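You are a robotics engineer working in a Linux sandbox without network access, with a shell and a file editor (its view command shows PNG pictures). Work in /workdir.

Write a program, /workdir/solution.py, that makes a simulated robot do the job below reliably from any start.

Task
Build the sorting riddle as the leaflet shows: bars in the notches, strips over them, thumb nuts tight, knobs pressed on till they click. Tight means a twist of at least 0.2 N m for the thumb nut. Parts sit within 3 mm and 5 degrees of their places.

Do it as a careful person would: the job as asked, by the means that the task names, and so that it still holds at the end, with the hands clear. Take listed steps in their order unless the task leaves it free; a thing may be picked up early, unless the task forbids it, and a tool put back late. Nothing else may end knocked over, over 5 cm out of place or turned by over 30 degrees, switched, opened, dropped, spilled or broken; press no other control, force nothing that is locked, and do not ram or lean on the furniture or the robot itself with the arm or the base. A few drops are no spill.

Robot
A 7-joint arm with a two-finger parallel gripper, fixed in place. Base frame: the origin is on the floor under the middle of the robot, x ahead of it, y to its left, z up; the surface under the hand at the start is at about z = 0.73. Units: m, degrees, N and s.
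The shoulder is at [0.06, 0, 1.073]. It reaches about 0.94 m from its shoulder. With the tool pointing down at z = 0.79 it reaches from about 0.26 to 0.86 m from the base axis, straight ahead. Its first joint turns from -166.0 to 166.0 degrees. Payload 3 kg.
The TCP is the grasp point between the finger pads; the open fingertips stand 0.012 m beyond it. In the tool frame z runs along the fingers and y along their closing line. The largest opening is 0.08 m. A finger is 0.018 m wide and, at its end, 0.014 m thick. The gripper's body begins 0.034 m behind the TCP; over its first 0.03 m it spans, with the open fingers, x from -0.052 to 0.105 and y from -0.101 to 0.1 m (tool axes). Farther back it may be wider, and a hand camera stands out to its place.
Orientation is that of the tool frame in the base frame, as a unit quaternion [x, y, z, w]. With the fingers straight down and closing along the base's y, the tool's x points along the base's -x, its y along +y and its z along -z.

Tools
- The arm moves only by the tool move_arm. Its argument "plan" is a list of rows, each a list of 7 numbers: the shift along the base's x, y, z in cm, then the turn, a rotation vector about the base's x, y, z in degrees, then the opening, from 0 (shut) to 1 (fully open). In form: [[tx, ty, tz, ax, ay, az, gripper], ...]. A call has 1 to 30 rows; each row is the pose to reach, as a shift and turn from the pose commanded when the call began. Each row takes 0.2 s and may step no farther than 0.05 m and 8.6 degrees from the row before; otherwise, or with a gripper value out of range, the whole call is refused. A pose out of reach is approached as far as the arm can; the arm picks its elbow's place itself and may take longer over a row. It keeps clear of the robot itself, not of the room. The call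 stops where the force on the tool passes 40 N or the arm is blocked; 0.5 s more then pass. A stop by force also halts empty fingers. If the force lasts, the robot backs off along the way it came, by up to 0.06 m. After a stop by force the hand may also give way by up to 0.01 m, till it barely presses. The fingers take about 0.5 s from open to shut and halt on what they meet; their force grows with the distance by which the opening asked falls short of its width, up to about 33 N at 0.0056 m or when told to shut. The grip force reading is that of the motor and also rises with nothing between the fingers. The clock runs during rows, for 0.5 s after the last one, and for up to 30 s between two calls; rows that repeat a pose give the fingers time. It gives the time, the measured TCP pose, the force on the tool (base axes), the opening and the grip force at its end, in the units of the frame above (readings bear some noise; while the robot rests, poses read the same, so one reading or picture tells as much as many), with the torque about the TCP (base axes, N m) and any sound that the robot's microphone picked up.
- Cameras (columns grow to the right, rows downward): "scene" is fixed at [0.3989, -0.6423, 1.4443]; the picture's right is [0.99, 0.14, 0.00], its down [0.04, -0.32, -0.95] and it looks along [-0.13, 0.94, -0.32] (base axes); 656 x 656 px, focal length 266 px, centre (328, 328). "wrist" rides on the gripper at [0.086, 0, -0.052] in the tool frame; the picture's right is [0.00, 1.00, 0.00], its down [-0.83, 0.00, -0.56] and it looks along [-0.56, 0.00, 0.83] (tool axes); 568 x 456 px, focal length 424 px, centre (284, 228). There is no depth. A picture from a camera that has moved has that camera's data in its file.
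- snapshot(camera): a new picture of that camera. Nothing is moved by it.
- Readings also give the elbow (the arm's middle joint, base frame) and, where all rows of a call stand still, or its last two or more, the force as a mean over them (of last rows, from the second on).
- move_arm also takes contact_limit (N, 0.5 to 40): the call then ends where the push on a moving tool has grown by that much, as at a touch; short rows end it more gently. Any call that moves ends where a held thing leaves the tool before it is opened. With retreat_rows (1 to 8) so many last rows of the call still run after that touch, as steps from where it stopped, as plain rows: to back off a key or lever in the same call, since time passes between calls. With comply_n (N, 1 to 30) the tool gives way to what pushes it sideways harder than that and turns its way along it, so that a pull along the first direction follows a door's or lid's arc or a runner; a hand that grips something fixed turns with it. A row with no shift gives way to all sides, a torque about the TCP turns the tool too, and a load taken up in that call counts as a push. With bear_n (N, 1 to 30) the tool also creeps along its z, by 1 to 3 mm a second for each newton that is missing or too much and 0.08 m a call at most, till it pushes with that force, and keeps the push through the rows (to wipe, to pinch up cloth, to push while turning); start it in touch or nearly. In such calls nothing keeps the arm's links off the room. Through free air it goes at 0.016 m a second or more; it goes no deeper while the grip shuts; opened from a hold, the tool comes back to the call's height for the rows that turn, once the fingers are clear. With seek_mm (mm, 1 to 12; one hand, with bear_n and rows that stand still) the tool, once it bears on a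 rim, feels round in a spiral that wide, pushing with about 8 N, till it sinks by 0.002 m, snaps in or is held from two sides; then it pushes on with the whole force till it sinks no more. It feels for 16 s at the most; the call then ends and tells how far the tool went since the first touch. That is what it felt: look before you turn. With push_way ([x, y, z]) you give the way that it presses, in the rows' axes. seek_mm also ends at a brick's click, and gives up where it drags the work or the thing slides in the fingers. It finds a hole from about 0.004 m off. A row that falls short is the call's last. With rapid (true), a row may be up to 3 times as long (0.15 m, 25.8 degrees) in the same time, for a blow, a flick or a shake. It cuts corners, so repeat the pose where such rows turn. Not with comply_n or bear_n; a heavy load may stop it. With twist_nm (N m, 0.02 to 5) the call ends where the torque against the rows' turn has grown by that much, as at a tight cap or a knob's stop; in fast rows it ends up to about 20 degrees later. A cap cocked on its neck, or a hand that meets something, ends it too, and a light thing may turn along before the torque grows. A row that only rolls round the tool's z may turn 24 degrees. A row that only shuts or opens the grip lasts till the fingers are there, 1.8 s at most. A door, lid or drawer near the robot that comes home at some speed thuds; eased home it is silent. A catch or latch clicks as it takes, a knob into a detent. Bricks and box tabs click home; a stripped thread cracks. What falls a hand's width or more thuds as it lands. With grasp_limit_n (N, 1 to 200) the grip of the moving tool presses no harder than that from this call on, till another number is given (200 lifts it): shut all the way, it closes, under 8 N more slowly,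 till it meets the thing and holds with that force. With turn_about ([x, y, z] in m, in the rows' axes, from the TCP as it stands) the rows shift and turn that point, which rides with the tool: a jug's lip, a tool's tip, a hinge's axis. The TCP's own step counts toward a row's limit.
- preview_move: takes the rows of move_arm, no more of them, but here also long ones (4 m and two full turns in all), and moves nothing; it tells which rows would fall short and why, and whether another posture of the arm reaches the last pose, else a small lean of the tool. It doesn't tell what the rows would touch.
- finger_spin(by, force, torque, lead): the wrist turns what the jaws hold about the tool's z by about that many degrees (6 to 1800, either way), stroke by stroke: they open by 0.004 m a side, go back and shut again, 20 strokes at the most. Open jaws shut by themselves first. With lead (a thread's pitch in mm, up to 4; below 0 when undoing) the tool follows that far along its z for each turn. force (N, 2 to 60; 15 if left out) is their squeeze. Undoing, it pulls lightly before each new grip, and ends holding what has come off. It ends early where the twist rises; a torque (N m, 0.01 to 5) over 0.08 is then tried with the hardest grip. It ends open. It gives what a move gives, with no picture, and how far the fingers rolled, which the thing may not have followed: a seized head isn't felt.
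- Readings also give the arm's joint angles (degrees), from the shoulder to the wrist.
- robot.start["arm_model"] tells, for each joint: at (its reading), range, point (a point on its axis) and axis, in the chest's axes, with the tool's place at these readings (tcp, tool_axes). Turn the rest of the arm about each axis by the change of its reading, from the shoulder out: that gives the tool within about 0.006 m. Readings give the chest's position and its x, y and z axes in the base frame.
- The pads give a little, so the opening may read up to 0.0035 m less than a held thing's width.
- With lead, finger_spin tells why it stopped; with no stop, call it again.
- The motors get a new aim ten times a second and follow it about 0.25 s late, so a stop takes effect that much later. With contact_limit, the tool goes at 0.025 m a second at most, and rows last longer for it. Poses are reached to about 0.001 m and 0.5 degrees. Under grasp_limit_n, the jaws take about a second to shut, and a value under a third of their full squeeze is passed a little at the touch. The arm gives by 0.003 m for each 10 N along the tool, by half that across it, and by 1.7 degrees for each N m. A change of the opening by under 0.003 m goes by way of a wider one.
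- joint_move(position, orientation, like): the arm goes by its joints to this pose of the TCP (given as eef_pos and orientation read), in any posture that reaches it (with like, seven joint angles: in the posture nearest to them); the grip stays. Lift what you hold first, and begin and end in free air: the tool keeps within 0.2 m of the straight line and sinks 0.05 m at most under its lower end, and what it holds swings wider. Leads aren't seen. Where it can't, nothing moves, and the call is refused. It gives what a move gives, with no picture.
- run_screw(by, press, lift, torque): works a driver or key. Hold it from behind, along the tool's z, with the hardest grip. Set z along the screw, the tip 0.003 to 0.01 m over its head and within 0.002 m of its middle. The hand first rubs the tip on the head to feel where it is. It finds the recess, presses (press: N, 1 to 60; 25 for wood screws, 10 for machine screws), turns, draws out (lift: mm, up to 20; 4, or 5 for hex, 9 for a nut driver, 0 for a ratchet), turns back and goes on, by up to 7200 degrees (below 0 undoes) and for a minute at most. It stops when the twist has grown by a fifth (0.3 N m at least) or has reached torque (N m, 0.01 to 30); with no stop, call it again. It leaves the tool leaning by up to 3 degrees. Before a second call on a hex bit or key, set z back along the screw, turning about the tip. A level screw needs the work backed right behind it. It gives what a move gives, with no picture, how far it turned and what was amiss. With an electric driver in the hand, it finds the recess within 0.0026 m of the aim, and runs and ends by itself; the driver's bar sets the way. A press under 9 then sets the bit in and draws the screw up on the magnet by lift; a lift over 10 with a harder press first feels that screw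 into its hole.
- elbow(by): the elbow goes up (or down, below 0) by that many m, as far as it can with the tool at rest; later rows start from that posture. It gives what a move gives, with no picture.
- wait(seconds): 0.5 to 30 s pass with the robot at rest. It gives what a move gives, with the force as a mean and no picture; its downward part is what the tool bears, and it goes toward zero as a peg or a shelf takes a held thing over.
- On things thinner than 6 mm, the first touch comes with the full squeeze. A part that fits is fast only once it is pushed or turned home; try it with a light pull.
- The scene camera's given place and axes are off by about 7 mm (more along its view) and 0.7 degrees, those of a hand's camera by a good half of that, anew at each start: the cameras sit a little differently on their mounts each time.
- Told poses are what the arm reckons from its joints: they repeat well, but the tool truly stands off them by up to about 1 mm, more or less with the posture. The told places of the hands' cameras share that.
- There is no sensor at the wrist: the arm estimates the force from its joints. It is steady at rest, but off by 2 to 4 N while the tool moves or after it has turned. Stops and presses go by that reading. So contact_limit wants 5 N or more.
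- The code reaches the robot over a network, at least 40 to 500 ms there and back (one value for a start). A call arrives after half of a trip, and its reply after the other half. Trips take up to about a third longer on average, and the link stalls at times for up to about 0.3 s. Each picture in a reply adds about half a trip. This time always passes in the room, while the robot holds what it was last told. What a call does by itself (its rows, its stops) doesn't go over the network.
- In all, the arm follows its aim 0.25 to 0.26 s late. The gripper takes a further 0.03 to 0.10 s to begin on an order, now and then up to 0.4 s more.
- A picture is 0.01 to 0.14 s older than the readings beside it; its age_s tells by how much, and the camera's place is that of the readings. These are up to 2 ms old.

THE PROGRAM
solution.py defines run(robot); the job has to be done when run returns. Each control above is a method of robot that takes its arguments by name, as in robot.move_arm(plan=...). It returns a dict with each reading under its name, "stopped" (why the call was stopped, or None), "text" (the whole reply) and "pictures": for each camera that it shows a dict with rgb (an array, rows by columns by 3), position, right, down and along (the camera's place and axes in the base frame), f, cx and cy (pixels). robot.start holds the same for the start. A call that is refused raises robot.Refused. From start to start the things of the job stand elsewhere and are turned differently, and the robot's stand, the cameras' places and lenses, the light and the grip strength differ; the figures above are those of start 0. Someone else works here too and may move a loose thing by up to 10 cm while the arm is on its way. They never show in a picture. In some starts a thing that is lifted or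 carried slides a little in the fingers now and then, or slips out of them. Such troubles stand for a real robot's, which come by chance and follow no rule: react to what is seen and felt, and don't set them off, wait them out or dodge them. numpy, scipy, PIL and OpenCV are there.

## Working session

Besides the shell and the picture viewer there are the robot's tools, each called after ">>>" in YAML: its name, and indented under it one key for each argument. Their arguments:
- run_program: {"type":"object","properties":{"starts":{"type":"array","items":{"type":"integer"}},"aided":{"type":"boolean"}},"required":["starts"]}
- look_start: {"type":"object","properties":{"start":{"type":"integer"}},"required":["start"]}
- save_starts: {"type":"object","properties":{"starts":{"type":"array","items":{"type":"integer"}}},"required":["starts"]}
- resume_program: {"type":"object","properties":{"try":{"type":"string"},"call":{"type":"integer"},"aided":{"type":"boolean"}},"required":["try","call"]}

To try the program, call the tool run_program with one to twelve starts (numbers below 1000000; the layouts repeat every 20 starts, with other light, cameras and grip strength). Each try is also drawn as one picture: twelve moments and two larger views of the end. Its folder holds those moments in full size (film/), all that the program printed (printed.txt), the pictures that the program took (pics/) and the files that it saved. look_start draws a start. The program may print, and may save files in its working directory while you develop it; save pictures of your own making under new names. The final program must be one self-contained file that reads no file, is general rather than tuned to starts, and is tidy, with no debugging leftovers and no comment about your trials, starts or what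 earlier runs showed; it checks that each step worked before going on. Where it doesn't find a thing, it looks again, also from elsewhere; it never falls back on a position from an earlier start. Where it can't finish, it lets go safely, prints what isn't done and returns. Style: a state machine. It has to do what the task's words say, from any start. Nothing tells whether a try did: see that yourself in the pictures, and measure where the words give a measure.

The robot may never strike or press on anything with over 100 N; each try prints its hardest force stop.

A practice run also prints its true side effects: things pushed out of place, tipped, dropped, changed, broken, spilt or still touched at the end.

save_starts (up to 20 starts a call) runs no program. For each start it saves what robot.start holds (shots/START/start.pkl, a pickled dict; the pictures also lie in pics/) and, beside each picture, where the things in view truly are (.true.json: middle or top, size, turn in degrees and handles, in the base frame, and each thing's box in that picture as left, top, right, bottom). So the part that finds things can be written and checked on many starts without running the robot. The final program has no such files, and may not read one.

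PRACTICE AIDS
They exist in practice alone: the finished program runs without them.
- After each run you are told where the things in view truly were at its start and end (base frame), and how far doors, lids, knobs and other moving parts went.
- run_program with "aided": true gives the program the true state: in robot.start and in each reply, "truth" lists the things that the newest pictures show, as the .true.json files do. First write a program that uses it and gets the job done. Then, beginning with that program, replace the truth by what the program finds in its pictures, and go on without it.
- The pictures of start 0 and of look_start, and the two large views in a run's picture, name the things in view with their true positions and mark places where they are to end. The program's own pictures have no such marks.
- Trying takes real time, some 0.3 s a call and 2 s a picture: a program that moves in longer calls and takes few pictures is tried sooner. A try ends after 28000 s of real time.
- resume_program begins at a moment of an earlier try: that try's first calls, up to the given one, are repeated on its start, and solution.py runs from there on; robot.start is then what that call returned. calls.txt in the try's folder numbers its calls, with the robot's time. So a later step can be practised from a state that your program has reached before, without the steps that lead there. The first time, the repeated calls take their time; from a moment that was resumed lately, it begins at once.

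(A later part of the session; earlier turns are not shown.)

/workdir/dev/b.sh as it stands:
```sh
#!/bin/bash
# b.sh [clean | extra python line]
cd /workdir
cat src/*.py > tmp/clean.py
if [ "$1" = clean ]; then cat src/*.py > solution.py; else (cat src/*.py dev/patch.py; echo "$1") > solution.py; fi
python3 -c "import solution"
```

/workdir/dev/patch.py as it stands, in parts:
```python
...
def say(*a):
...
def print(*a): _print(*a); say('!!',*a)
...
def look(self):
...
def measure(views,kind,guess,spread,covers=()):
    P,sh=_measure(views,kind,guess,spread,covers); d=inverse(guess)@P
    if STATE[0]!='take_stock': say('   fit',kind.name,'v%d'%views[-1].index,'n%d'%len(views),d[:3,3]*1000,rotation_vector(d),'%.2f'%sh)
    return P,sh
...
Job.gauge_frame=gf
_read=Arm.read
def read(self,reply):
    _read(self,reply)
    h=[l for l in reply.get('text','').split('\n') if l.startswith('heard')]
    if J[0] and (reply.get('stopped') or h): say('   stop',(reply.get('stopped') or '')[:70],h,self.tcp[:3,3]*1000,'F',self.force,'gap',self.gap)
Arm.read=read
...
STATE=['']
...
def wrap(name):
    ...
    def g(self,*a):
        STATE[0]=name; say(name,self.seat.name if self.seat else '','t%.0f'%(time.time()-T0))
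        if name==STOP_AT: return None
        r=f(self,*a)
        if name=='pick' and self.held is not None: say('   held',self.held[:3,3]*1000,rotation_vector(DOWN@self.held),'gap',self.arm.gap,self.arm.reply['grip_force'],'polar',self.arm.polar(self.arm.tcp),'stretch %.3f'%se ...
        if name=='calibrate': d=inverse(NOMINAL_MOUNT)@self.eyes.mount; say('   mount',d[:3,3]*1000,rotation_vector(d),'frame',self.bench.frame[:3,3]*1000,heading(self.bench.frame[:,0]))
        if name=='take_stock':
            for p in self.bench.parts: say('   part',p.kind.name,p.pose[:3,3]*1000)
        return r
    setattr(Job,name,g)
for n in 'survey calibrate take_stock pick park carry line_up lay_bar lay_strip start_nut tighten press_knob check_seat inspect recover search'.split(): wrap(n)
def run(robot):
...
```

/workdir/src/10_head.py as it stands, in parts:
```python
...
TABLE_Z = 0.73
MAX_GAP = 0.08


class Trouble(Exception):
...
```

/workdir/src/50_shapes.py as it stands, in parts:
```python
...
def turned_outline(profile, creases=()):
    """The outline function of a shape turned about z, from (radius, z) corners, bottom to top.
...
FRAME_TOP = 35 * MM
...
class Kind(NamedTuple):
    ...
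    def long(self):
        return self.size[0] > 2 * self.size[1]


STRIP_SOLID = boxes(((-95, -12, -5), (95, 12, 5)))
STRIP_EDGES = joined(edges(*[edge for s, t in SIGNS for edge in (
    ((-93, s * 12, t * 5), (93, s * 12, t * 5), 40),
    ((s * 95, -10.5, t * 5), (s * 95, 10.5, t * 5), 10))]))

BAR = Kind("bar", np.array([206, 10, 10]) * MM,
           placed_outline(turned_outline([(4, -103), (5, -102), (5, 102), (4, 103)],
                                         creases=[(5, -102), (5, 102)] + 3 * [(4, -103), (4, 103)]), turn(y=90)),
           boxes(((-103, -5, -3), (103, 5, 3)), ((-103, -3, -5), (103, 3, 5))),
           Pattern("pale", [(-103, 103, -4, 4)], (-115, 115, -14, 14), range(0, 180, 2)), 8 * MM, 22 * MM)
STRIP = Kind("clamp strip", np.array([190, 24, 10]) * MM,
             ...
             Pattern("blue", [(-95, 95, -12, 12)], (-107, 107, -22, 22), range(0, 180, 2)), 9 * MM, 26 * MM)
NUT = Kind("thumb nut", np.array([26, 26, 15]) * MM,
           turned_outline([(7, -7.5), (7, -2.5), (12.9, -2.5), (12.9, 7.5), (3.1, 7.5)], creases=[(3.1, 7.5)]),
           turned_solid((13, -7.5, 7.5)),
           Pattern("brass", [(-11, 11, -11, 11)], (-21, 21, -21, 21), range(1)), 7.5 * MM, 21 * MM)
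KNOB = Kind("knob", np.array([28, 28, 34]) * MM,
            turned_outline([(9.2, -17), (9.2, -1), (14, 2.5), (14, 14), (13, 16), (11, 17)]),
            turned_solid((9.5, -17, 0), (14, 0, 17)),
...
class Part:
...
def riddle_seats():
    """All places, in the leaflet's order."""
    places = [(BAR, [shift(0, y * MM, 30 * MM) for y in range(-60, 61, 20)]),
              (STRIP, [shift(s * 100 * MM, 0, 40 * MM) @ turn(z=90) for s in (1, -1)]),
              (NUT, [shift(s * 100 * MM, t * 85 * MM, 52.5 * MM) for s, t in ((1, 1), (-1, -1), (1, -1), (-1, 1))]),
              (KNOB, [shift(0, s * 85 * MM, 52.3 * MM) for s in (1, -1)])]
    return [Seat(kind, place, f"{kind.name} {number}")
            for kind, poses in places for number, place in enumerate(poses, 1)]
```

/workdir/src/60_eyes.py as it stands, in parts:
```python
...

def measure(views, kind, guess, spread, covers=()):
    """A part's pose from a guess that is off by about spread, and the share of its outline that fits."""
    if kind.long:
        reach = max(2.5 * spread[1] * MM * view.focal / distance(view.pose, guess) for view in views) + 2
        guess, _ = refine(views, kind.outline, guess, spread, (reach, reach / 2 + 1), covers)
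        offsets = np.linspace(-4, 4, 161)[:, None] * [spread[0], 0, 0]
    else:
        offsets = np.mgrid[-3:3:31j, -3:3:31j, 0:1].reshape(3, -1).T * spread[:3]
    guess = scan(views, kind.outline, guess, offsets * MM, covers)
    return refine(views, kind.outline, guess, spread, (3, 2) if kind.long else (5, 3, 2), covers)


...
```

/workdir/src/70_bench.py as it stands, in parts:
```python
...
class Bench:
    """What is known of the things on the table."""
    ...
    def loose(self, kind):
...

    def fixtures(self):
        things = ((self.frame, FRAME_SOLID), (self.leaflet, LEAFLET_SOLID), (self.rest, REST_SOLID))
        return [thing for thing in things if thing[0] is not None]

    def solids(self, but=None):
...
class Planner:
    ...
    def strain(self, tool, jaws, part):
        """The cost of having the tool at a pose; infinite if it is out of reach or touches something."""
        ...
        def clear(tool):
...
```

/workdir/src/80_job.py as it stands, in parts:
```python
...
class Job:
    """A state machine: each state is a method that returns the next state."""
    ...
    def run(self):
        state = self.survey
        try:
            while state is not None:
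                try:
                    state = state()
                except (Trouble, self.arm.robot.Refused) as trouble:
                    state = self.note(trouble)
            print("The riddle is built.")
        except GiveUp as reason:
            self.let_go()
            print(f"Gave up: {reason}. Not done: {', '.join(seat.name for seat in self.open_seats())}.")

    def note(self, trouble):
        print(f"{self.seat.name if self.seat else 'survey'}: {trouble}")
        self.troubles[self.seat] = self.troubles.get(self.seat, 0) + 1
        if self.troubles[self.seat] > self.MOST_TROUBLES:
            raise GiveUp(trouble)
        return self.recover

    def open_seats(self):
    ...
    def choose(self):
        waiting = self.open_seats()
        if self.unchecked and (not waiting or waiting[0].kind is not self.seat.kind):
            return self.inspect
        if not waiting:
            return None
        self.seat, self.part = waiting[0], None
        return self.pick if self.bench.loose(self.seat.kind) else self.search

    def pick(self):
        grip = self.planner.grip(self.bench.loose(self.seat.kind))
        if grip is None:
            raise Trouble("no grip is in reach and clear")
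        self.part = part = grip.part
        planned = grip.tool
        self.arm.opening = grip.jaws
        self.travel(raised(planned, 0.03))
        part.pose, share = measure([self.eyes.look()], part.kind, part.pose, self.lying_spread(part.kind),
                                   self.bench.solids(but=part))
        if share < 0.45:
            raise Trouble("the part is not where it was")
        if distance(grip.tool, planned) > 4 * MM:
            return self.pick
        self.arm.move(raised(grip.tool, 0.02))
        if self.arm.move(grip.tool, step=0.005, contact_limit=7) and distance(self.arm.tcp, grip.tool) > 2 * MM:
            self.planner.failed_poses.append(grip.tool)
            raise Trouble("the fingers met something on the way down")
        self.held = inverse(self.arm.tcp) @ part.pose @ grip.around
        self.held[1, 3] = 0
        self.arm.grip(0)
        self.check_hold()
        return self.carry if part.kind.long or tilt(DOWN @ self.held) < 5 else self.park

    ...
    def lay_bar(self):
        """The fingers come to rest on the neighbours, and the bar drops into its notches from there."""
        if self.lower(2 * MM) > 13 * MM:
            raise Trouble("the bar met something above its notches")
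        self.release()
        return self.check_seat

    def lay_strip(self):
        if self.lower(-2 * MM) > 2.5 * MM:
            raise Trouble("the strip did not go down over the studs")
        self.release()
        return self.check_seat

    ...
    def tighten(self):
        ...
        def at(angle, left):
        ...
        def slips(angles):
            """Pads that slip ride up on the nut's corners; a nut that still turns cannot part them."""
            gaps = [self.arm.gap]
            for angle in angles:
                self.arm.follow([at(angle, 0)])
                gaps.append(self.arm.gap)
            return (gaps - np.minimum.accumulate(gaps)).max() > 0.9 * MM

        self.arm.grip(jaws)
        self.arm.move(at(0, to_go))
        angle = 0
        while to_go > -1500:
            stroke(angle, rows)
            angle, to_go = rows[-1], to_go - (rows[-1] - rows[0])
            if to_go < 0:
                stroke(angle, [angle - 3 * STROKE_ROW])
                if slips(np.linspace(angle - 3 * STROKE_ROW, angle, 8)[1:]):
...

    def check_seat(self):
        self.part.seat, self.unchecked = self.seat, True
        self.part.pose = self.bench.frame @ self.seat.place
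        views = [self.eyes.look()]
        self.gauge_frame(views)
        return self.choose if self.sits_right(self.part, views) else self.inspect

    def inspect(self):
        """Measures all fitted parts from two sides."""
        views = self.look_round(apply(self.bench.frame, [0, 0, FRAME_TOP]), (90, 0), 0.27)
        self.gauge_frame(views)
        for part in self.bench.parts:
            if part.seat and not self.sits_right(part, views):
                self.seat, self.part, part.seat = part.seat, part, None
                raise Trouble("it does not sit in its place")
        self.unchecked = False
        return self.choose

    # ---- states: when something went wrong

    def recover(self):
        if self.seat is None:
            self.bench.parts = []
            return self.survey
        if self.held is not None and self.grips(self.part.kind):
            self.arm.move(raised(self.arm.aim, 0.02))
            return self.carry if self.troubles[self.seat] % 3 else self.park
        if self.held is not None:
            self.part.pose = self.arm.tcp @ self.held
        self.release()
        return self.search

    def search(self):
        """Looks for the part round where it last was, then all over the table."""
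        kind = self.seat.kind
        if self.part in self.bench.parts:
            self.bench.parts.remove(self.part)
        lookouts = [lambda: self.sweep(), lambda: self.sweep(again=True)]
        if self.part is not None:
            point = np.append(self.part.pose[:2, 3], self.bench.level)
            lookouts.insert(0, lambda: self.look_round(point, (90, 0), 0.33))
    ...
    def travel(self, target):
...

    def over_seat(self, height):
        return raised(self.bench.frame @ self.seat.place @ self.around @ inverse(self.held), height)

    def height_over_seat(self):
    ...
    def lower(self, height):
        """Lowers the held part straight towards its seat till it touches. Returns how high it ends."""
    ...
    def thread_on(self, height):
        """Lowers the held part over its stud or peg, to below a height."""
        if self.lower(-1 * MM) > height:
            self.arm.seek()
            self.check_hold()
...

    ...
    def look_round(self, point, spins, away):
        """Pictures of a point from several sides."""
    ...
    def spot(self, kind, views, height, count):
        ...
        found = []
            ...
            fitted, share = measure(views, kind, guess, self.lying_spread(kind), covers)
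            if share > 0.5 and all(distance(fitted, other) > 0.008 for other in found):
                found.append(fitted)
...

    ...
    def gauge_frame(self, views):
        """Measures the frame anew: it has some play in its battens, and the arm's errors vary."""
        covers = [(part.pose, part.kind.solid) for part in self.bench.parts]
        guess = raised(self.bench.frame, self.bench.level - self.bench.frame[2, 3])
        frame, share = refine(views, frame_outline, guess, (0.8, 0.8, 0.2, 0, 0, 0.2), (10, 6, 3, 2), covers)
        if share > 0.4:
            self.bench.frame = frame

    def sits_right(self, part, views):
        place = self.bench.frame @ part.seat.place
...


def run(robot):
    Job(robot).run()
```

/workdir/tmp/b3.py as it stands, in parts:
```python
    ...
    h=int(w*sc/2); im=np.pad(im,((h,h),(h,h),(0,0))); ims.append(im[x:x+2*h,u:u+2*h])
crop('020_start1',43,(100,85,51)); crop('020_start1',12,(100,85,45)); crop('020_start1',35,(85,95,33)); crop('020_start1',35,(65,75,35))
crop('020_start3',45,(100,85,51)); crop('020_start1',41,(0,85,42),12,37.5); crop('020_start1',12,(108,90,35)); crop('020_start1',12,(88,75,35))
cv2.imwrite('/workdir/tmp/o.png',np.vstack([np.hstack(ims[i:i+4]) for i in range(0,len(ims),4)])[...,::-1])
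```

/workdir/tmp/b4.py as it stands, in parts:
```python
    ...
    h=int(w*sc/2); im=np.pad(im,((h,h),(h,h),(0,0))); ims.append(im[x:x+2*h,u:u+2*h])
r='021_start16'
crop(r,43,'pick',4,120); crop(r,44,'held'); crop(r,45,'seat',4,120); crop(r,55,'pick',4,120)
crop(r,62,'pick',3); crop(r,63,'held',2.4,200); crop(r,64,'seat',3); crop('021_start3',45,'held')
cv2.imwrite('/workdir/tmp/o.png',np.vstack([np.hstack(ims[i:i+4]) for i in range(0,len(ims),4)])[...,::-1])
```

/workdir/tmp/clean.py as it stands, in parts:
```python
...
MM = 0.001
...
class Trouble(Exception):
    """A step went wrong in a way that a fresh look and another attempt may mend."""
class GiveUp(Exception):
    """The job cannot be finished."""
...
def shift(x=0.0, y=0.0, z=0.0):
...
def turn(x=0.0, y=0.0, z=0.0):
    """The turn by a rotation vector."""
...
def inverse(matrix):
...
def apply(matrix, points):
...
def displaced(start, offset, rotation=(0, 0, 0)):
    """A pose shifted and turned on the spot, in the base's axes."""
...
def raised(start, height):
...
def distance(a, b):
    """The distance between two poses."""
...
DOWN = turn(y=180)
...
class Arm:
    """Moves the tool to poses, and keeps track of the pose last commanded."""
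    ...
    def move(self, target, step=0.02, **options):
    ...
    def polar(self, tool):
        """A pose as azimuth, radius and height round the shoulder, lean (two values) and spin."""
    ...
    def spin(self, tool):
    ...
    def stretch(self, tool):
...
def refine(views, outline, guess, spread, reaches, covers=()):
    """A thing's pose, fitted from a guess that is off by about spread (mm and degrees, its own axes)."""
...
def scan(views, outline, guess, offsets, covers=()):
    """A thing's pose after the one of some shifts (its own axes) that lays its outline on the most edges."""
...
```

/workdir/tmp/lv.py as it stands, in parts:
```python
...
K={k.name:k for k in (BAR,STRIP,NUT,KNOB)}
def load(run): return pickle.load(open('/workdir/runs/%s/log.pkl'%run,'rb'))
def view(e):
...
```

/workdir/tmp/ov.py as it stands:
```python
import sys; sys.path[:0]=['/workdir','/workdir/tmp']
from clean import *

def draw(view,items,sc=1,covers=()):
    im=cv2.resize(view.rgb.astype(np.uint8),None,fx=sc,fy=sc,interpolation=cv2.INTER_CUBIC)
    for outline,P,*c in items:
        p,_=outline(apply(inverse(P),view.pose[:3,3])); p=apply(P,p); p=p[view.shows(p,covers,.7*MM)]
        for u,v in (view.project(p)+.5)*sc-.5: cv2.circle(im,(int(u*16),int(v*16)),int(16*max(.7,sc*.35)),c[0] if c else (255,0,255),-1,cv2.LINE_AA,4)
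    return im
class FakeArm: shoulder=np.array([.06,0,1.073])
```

View /workdir/tmp/o.png

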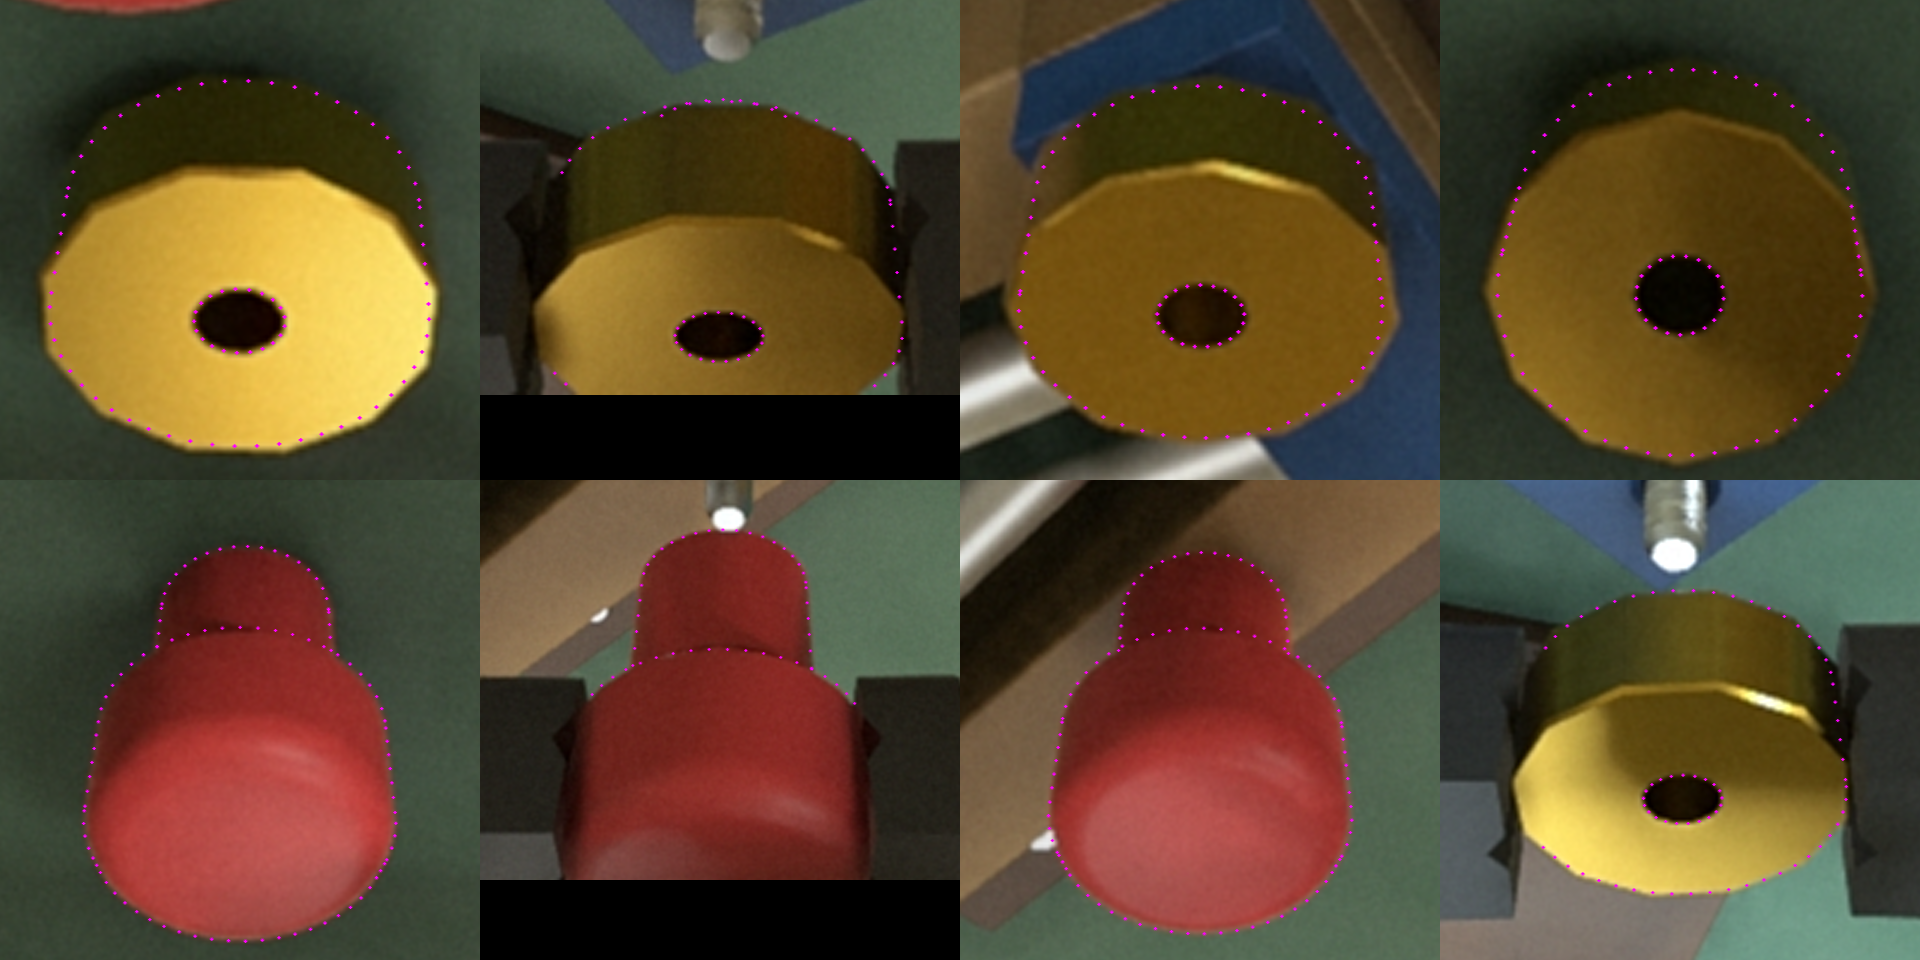

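```bash
cd /workdir/tmp && cat > b5.py <<'EOF'
from lv import *
np.set_printoptions(precision=2,suppress=True,linewidth=200)
E=[]
for run in ('021_start16','021_start3','020_start1','020_start3'):
    L=load(run)
    for i,e in enumerate(L):
        c=[(k,P) for k,P,s,c in e['parts'] if c]
        if not c or e['state'] not in('pick','line_up','check_seat','park'): continue
        k,P=c[0]
        if K[k].long: continue
        if e['held'] is not None: P=e['tcp']@e['held']
        elif e['state']=='pick': P=shift(*P[:2,3],L[11]['frame'][2,3]+K[k].size[2]/2)
        E.append((k,e['state'],view(e),P))
def test(k,label,out):
    R={}
    for kk,st,v,P in E:
        if kk!=k: continue
        Q,sh=measure([v],K[k]._replace(outline=out),P,(2,2,3,0,0,0))
        R.setdefault(st.replace('park','line_up'),[]).append([(Q[2,3]-P[2,3])*1000,(inverse(v.tool)@Q)[0,3]*1000 if st=='line_up' else 0,sh])
    print(label,*['| %s dz %.2f±%.2f x %.2f sh %.2f'%(s[:4],np.mean(r,0)[0],np.std(r,0)[0],np.mean(r,0)[1],np.mean(r,0)[2]) for s,r in R.items()])
for R,b in ((13.3,-2.5),(13.6,-2.5),(13.6,-2),(13.6,-3),(13.8,-2.5)):
    test('thumb nut',(R,b),turned_outline([(7,-7.5),(7,b),(R,b),(R,7),(R-.4,7.5),(3,7.5)],creases=[(3,7.5),(R-.4,7.5)]))
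for R,r,b in ((14,9.2,2.5),(13.9,9,2.5),(13.8,9,2.5),(13.9,9,2),(13.9,9,3)):
    test('knob',(R,r,b),turned_outline([(r,-17),(r,-1),(R,b),(R,14),(R-1,16),(R-3,17)]))
EOF
python3 b5.py
```

```text
(13.3, -2.5) | pick dz 1.72±0.45 x 0.00 sh 0.91 | line dz -0.00±0.59 x -0.04 sh 0.93 | chec dz 2.63±0.30 x 0.00 sh 0.90
(13.6, -2.5) | pick dz 0.04±0.33 x 0.00 sh 0.91 | line dz -0.99±0.48 x -1.11 sh 0.95 | chec dz 1.04±0.30 x 0.00 sh 0.90
(13.6, -2) | pick dz 0.42±0.31 x 0.00 sh 0.90 | line dz -0.55±0.46 x -0.57 sh 0.95 | chec dz 1.48±0.28 x 0.00 sh 0.90
(13.6, -3) | pick dz -0.11±0.36 x 0.00 sh 0.89 | line dz -0.49±0.74 x -0.29 sh 0.80 | chec dz 0.86±0.51 x 0.00 sh 0.87
(13.8, -2.5) | pick dz -1.05±0.30 x 0.00 sh 0.90 | line dz -1.47±0.86 x -1.50 sh 0.92 | chec dz -0.04±0.34 x 0.00 sh 0.90
(14, 9.2, 2.5) | pick dz -0.62±0.21 x 0.00 sh 0.97 | line dz 1.36±0.24 x 1.60 sh 0.96 | chec dz -0.58±0.10 x 0.00 sh 0.95
(13.9, 9, 2.5) | pick dz -0.08±0.22 x 0.00 sh 0.90 | line dz 2.37±0.29 x 2.89 sh 0.97 | chec dz 0.00±0.10 x 0.00 sh 0.94
(13.8, 9, 2.5) | pick dz 0.27±0.23 x 0.00 sh 0.92 | line dz 2.00±0.20 x 2.54 sh 0.97 | chec dz 0.36±0.08 x 0.00 sh 0.95
(13.9, 9, 2) | pick dz -0.02±0.23 x 0.00 sh 0.82 | line dz 3.56±0.45 x 3.91 sh 0.97 | chec dz 0.05±0.10 x 0.00 sh 0.85
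(13.9, 9, 3) | pick dz 0.01±0.21 x 0.00 sh 0.91 | line dz 0.11±0.46 x 0.78 sh 0.97 | chec dz 0.07±0.07 x 0.00 sh 0.95
```

```bash
cd /workdir && python3 - <<'EOF'
p='src/50_shapes.py'; s=open(p).read()
s=s.replace("turned_outline([(7, -7.5), (7, -2.5), (12.9, -2.5), (12.9, 7.5), (3.1, 7.5)], creases=[(3.1, 7.5)]),",
"turned_outline([(7, -7.5), (7, -2.5), (13.6, -2.5), (13.6, 7), (13.2, 7.5), (3, 7.5)],\n                          creases=[(13.2, 7.5), (3, 7.5)]),")
s=s.replace("[(9.2, -17), (9.2, -1), (14, 2.5), (14, 14), (13, 16), (11, 17)]","[(9.1, -17), (9.1, -1), (13.9, 3), (13.9, 14), (12.9, 16), (10.9, 17)]")
s=s.replace('''        return self.size[0] > 2 * self.size[1]
''','''        return self.size[0] > 2 * self.size[1]

    @property
    def ends(self):
        return np.outer([-0.5, 0.5], [self.size[0], 0, 0] if self.long else [0, 0, self.size[2]])

    @property
    def misfits(self):
        """How a part may lie wrongly in its seat: with either end on an edge, or not right down."""
        if self.long:
            return [shift(s * 2 * MM, 0, 5 * MM) @ turn(y=-s * 2.9) for s in (1, -1)]
        return [shift(z=6 * MM)]
''')
s=s.replace("52.5 * MM) for s, t in","52.8 * MM) for s, t in")
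open(p,'w').write(s)

p='src/80_job.py'; s=open(p).read()
a=s.index('    def check_seat(self):'); b=s.index('    # ---- states: when something went wrong')
s=s[:a]+'''    def check_seat(self):
        self.part.seat, self.unchecked = self.seat, True
        views = [self.eyes.look()]
        self.gauge_frame(views)
        return self.inspect if self.misfits([self.part], views) else self.choose

    def inspect(self):
        """Measures the fitted parts from two sides, and from two more if one of them is in doubt."""
        doubted, views = [part for part in self.bench.parts if part.seat], []
        for spins in ((90, 0), (-50, 140)):
            views += self.look_round(apply(self.bench.frame, [0, 0, FRAME_TOP]), spins, 0.27)
            self.gauge_frame(views)
            misfits = self.misfits(doubted, views)
            doubted = list(misfits)
            if not doubted:
                self.unchecked = False
                return self.choose
        self.part = doubted[-1]
        self.seat = self.part.seat
        if misfits[self.part] is None:
            self.part.seat = None
            raise Trouble("it is not in its place")
        self.note("it is not right down in its place")
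        self.part.pose = misfits[self.part]
        if self.seat.kind is NUT:
            return self.tighten
        if self.seat.kind is BAR and self.troubles[self.seat] % 3:
            return self.nudge_bar
        self.part.seat = None
        return self.pick

    def nudge_bar(self):
        """Pushes the end of a bar off the wall that it lies on, so that it drops into its notch."""
        place = self.bench.frame @ self.seat.place
        if apply(inverse(place), apply(self.part.pose, BAR.ends))[:, 2].argmax() == 0:
            place = place @ turn(z=180)
        start = min((place @ shift(125 * MM, 0, 19 * MM) @ turn(z=angle) @ DOWN for angle in (0, 180)),
                    key=lambda tool: self.planner.strain(tool, 0, self.part))
        self.arm.opening = 0
        self.travel(raised(start, 0.025))
        self.arm.move(start, step=0.004, contact_limit=7)
        self.arm.move(displaced(start, -13.7 * MM * place[:3, 0]), step=0.001, contact_limit=8)
        self.arm.move(raised(start, 0.035))
        return self.inspect

'''+s[b:]
a=s.index('    def sits_right(self'); b=s.index('def run(robot)')
s=s[:a]+'''    def misfits(self, parts, views):
        """Those of some fitted parts that do not sit right, with their poses (None if they are not seen)."""
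        found = {}
        for part in parts:
            kind, place = part.kind, self.bench.frame @ part.seat.place
            fits = [measure(views, kind, place @ fault, (0.45, 0.5, 0.5, 0, 0.2, 0.2 * kind.long),
                            self.bench.solids(but=part)) for fault in (np.eye(4), *kind.misfits)]
            best, share = max(fits, key=lambda fitted: fitted[1] + 0.05 * (fitted is fits[0]))
            if share < 0.55:
                found[part] = None
            elif np.linalg.norm(apply(best, kind.ends) - apply(place, kind.ends), axis=1).max() > 3 * MM:
                found[part] = best
        return found


'''+s[b:]
s=s.replace('''        if share > 0.4:
            self.bench.frame = frame
''','''        if share > 0.4:
            self.bench.frame = frame
        self.bench.follow_frame()
''')
s=s.replace('''        covers = [(part.pose, part.kind.solid) for part in self.bench.parts]
        guess''','''        self.bench.follow_frame()
        covers = [(part.pose, part.kind.solid) for part in self.bench.parts]
        guess''')
s=s.replace('''                    state = self.note(trouble)
''','''                    self.note(trouble)
                    state = self.recover
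''')
s=s.replace('''            raise GiveUp(trouble)
        return self.recover
''','''            raise GiveUp(trouble)
''')
s=s.replace('''        grip = self.planner.grip(self.bench.loose(self.seat.kind))
''','''        loose = self.bench.loose(self.seat.kind)
        grip = self.planner.grip([self.part] if self.part in loose else loose)
''')
s=s.replace("all(distance(fitted, other) > 0.008 for other in found)","all(distance(fitted, other) > 0.9 * kind.size[1] for other in found)")
s=s.replace("(0.8, 0.8, 0.2, 0, 0, 0.2), (10, 6, 3, 2)","(1.2, 1.2, 0.2, 0, 0, 0.4), (14, 7, 3, 2)")
open(p,'w').write(s)

p='src/70_bench.py'; s=open(p).read()
s=s.replace('''    def fixtures(self):''','''    def follow_frame(self):
        for part in self.parts:
            if part.seat:
                part.pose = self.frame @ part.seat.place

    def fixtures(self):''')
open(p,'w').write(s)

p='dev/patch.py'; s=open(p).read()
s=s.replace("if STATE[0]!='take_stock': say(","if STATE[0] not in('take_stock','inspect','check_seat'): say(")
s=s.replace("_read=Arm.read","""_mis=Job.misfits
def mis(self,parts,views):
    global SH; SH=[]; r=_mis(self,parts,views); k=0; t=[]
    for p in parts:
        n=1+len(p.kind.misfits); t.append(p.kind.name[0]+':'+'/'.join('%.0f'%(100*x) for x in SH[k:k+n])); k+=n
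    say('   seats v%d'%views[-1].index,*t,[p.seat.name for p in r] or ''); return r
Job.misfits=mis
SH=[]; TQ=[]
_read=Arm.read""")
s=s.replace("d=inverse(guess)@P\n","d=inverse(guess)@P; SH.append(sh)\n",1)
s=s.replace("    h=[l for l in","    if STATE[0]=='tighten': TQ.append('%.1f:%.2f'%(self.gap*1000,reply['wrist_torque'][2]))\n    h=[l for l in")
s=s.replace("        if name=='calibrate'","        if name=='tighten': say('   twist',len(TQ),*TQ[-13:]); TQ.clear()\n        if name=='calibrate'")
s=s.replace("(reply.get('stopped') or '')[:70]","(reply.get('stopped') or '').replace('stopped in row','r').replace('the force on the tool changed by as much as was aske','touch|').split('|')[0][:90]")
s=s.replace("'stretch %.3f'%self.arm.stretch(self.arm.tcp),self.arm.reply['joint angles']","'stretch %.3f'%self.arm.stretch(self.arm.tcp)").replace("self.arm.polar(self.arm.tcp)","self.arm.polar(self.arm.tcp)[[0,3,4,5]]")
s=s.replace("inspect recover search","inspect nudge_bar recover search")
open(p,'w').write(s)
EOF
dev/b.sh "Job.MOST_TROUBLES=2"; cat > tmp/b6.py <<'EOF'
from lv import *
import types
seats={s.name:s for s in riddle_seats()}
for run,groups in (('019_start1',[[13],[14,15]]),('019_start3',[[13],[14,15]]),('019_start16',[[13],[14,15]]),('020_start16',[[28],[29,30]]),('021_start1',[[40,41]]),('021_start16',[[52],[68,69]])):
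    L=load(run)
    for g in groups:
        e=L[g[-1]]; j=Job.__new__(Job); b=j.bench=Bench(); b.frame=e['frame']; b.level=L[11]['frame'][2,3]
        b.parts=[Part(K[k],P,seats.get(s)) for k,P,s,c in e['parts']]; vs=[view(L[i]) for i in g]; j.gauge_frame(vs)
        ps=[p for p,x in zip(b.parts,e['parts']) if p.seat and (len(g)>1 or x[3])]
        SH=[]
        def m(*a):
            r=measure(*a); SH.append('%.0f'%(r[1]*100)); return r
        S.measure=m; r=j.misfits(ps,vs); print(run,g,*SH,{p.seat.name:None if P is None else (apply(inverse(p.pose)@P,p.kind.ends)[:,2]*1000).round(1) for p,P in r.items()})
EOF
cd tmp; python3 b6.py
```

```text
019_start1 [13] 91 79 93 {}
019_start1 [14, 15] 82 49 92 {'bar 1': array([10.9, -0.8])}
019_start3 [13] 86 89 89 {}
019_start3 [14, 15] 81 69 87 {'bar 1': array([10.3, -0.1])}
019_start16 [13] 89 93 90 {}
019_start16 [14, 15] 83 58 89 {'bar 1': array([10.2, -1.2])}
020_start16 [28] 99 100 88 {}
020_start16 [29, 30] 100 63 75 95 62 78 89 59 72 93 64 76 94 64 76 92 63 76 {}
021_start1 [40, 41] 100 86 84 100 86 85 100 85 84 100 86 86 100 86 77 100 86 85 100 88 88 96 74 78 98 70 71 {}
021_start16 [52] 88 30 {}
021_start16 [68, 69] 100 77 76 100 75 69 99 75 73 100 77 75 100 75 74 100 79 75 100 73 74 98 72 76 98 81 81 90 86 98 32 80 48 90 54 99 72 98 63 {}
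```

```bash
cd /workdir && python3 - <<'EOF'
p='src/50_shapes.py'; s=open(p).read()
a=s.index('''
    @property
    def misfits(self):'''); b=s.index('STRIP_SOLID =')
s=s[:a]+'\n\n'+s[b:]
open(p,'w').write(s)

p='src/60_eyes.py'; s=open(p).read()
s=s.replace("np.mgrid[-3:3:31j, -3:3:31j, 0:1].reshape(3, -1).T * spread[:3]","LEVEL_GRID * spread[:3]")
s=s.replace("def measure(","LEVEL_GRID = np.mgrid[-3:3:31j, -3:3:31j, 0:1].reshape(3, -1).T\n\n\ndef measure(")
open(p,'w').write(s)

p='src/80_job.py'; s=open(p).read()
a=s.index('    def check_seat(self):'); b=s.index('    # ---- states: when something went wrong')
s=s[:a]+'''    def check_seat(self):
        self.part.seat = self.seat
        views = [self.eyes.look()]
        self.gauge_frame(views)
        if not self.is_in_seat(self.part, views) and self.missing([self.part]):
            self.part.seat = None
            raise Trouble("it is not in its place")
        return self.feel_top

    def feel_top(self):
        """Feels with the shut fingertips whether the part is right down."""
        kind = self.seat.kind
        top = self.bench.frame @ self.seat.place @ shift(z=kind.size[2] / 2 + FINGERTIP)
        tool = self.fingertip_pose(top)
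        self.travel(raised(tool, 0.016))
        self.arm.move(raised(tool, -0.004), step=0.003, contact_limit=5)
        excess = self.arm.tcp[2, 3] - top[2, 3]
        self.arm.move(raised(tool, 0.03))
        if excess < 2.5 * MM:
            return self.choose
        self.note(f"it stands {excess / MM:.1f} mm too high")
        if kind is NUT:
            self.part.pose = raised(self.part.pose, excess)
            return self.tighten
        if kind is BAR and self.troubles[self.seat] % 3:
            return self.nudge_bar
        self.part.seat = None
        return self.search

    def nudge_bar(self):
        """Sweeps a fingertip over both end walls, to push the bar off the one that it lies on."""
        for side in (1, -1):
            place = self.bench.frame @ self.seat.place
            start = self.fingertip_pose(place @ shift(side * 126 * MM, 0, 7 * MM + FINGERTIP))
            self.travel(raised(start, 0.025))
            self.arm.move(start, step=0.004, contact_limit=7)
            self.arm.move(displaced(start, -side * 14.7 * MM * place[:3, 0]), step=0.001, contact_limit=8)
            self.arm.move(raised(start, 0.03))
        return self.feel_top

    def inspect(self):
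        """A last look at the whole riddle, which also leaves the hand well clear of it."""
        for part in self.missing([part for part in self.bench.parts if part.seat]):
            self.seat, self.part, part.seat = part.seat, part, None
            raise Trouble("it is no longer in its place")
        return None

'''+s[b:]
s=s.replace('''        if self.unchecked and (not waiting or waiting[0].kind is not self.seat.kind):
            return self.inspect
        if not waiting:
            return None
''','''        if not waiting:
            return self.inspect
''').replace("        self.unchecked = False\n","")
a=s.index('    def misfits(self'); b=s.index('def run(robot)')
s=s[:a]+'''    def is_in_seat(self, part, views):
        place, kind = self.bench.frame @ part.seat.place, part.kind
        found, share = measure(views, kind, place, (0.5, 0.6, 0.5, 0, 0.2, 0.2 * kind.long),
                               self.bench.solids(but=part))
        return share > 0.55 and np.linalg.norm((found - place)[:2, 3]) < 3 * MM

    def missing(self, parts):
        """Those of some fitted parts that are not seen in their seats, from two sides or from two more."""
        for spins in ((90, 0), (-50, 140)):
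            if parts:
                views = self.look_round(apply(self.bench.frame, [0, 0, FRAME_TOP]), spins, 0.27)
                self.gauge_frame(views)
                parts = [part for part in parts if not self.is_in_seat(part, views)]
        return parts


'''+s[b:]
s=s.replace('''        frame, share = refine(views, frame_outline, guess, (1.2, 1.2, 0.2, 0, 0, 0.4), (14, 7, 3, 2), covers)
''','''        guess = scan(views, frame_outline, guess, LEVEL_GRID * 1.3 * MM, covers)
        frame, share = refine(views, frame_outline, guess, (1, 1, 0.2, 0, 0, 0.3), (6, 3, 2), covers)
''')
s=s.replace('''    def over_seat(self, height):''','''    def fingertip_pose(self, where):
        """Shuts the fingers on the way from here on, and gives the easier of two poses that point them down."""
        self.arm.opening = 0
        return min((where @ turn(z=angle) @ DOWN for angle in (0, 180)),
                   key=lambda tool: self.planner.strain(raised(tool, 0.01), 0, self.part)
                   + abs(self.arm.spin(tool) - self.arm.spin(self.arm.aim)) / 50)

    def over_seat(self, height):''')
s=s.replace('''        if self.lower(-2 * MM) > 2.5 * MM:
            raise Trouble("the strip did not go down over the studs")
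''','''        self.thread_on(12 * MM)
        if self.height_over_seat() > 2.5 * MM and self.lower(-2 * MM) > 2.5 * MM:
            raise Trouble("the strip did not go right down")
''')
s=s.replace("if self.lower(-1 * MM) > height:","if self.lower(-2 * MM) > height:")
s=s.replace("        self.arm.grip(jaws)\n        self.arm.move(at(0, to_go))","        self.arm.grip(jaws)\n        self.arm.move(at(0, to_go), step=0.01)")
open(p,'w').write(s)
p='src/10_head.py'; s=open(p).read()
s=s.replace("MAX_GAP = 0.08\n","MAX_GAP = 0.08\nFINGERTIP = 12 * MM     # how far the fingertips stand beyond the TCP\n")
open(p,'w').write(s)

p='dev/patch.py'; s=open(p).read()
a=s.index('_mis=Job.misfits'); b=s.index('SH=[]; TQ=[]')
s=s[:a]+s[b:]
s=s.replace("not in('take_stock','inspect','check_seat')","not in('take_stock',)").replace("inspect nudge_bar","feel_top inspect nudge_bar")
open(p,'w').write(s)
EOF
dev/b.sh "Job.MOST_TROUBLES=2"; cat > tmp/b6.py <<'EOF'
from lv import *
np.set_printoptions(precision=1,suppress=True)
seats={s.name:s for s in riddle_seats()}
for run in ('021_start16','021_start3'):
    L=load(run); out=[]
    for i,e in enumerate(L):
        if e['state'] not in('line_up','check_seat') or i<34: continue
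        j=Job.__new__(Job); b=j.bench=Bench(); b.frame=e['frame']; b.level=L[11]['frame'][2,3]
        b.parts=[Part(K[k],P,seats.get(s)) for k,P,s,c in e['parts']]; vs=[view(e)]; p=[p for p,x in zip(b.parts,e['parts']) if x[3]][0]
        if e['held'] is not None: p.pose=e['tcp']@e['held']
        j.gauge_frame(vs); at=seats[e['seat']].place[:3,3]
        out.append('%d%s%s%s%s'%(i,e['state'][0],(apply(b.frame,at)-apply(e['frame'],at))[:2]*1000,(apply(b.frame,at)-apply(L[i+1]['frame'],at))[:2]*1000,'' if not p.seat else j.is_in_seat(p,vs)))
    print(run,*out)
EOF
cd tmp; python3 b6.py
```

```text
021_start16 35l[-1.2 -0.2][-0.1  0.1] 36c[0.1 0.6][-0.1  0.1]True 38l[1.1 0.4][ 0.1 -0. ] 39l[-0.   0.2][-0.  0.] 40c[ 0.3 -0.2][ 0.1 -0.1]True 44l[-1.1  0. ][-0.1  0. ] 45c[ 1.6 -0.1][ 0.3 -0.2]True 47l[-1.2 -0.1][-0.2  0.1] 48c[1. 2.][0.  0.1]True 50l[-2.   0.4][-0.2  0.1] 51l[-0.3 -0.2][ 0. -0.] 52c[ 3. -2.][ 2.9 -2.9]True 58l[-0.8 -0.1][-0. -0.] 59c[ 1.3 -0.2][0. 0.]True 63l[-0.7  0.2][-0.  0.] 64c[ 0.4 -0.6][ 0.3 -0.2]True 66l[-0.4  0.5][-0.1  0. ] 67c[ 0.4 -0.4][ 0.2 -0.1]True
021_start3 35l[-1.3  1.1][-0.   0.1] 36c[-0.4  0.2][-0.1  0.1]True 40l[-1.8  0.6][-0.  0.] 41c[0.2 0.3][0. 0.]True 45l[-0.9  1.7][-0.   0.1] 46c[ 0.6 -1.5][ 0.1 -0. ]True 48l[-0.8  0.7][-0.2  0.1] 49c[ 0.6 -1.2][ 0.1 -0.1]True 53l[-0.6  1.2][-0.2  0.1] 54c[-0.8 -1.4][-0.5 -0. ]True 58l[-1.  2.][-0.4  0.3] 59c[ 0.1 -1.4][-0.1 -0.1]True
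```

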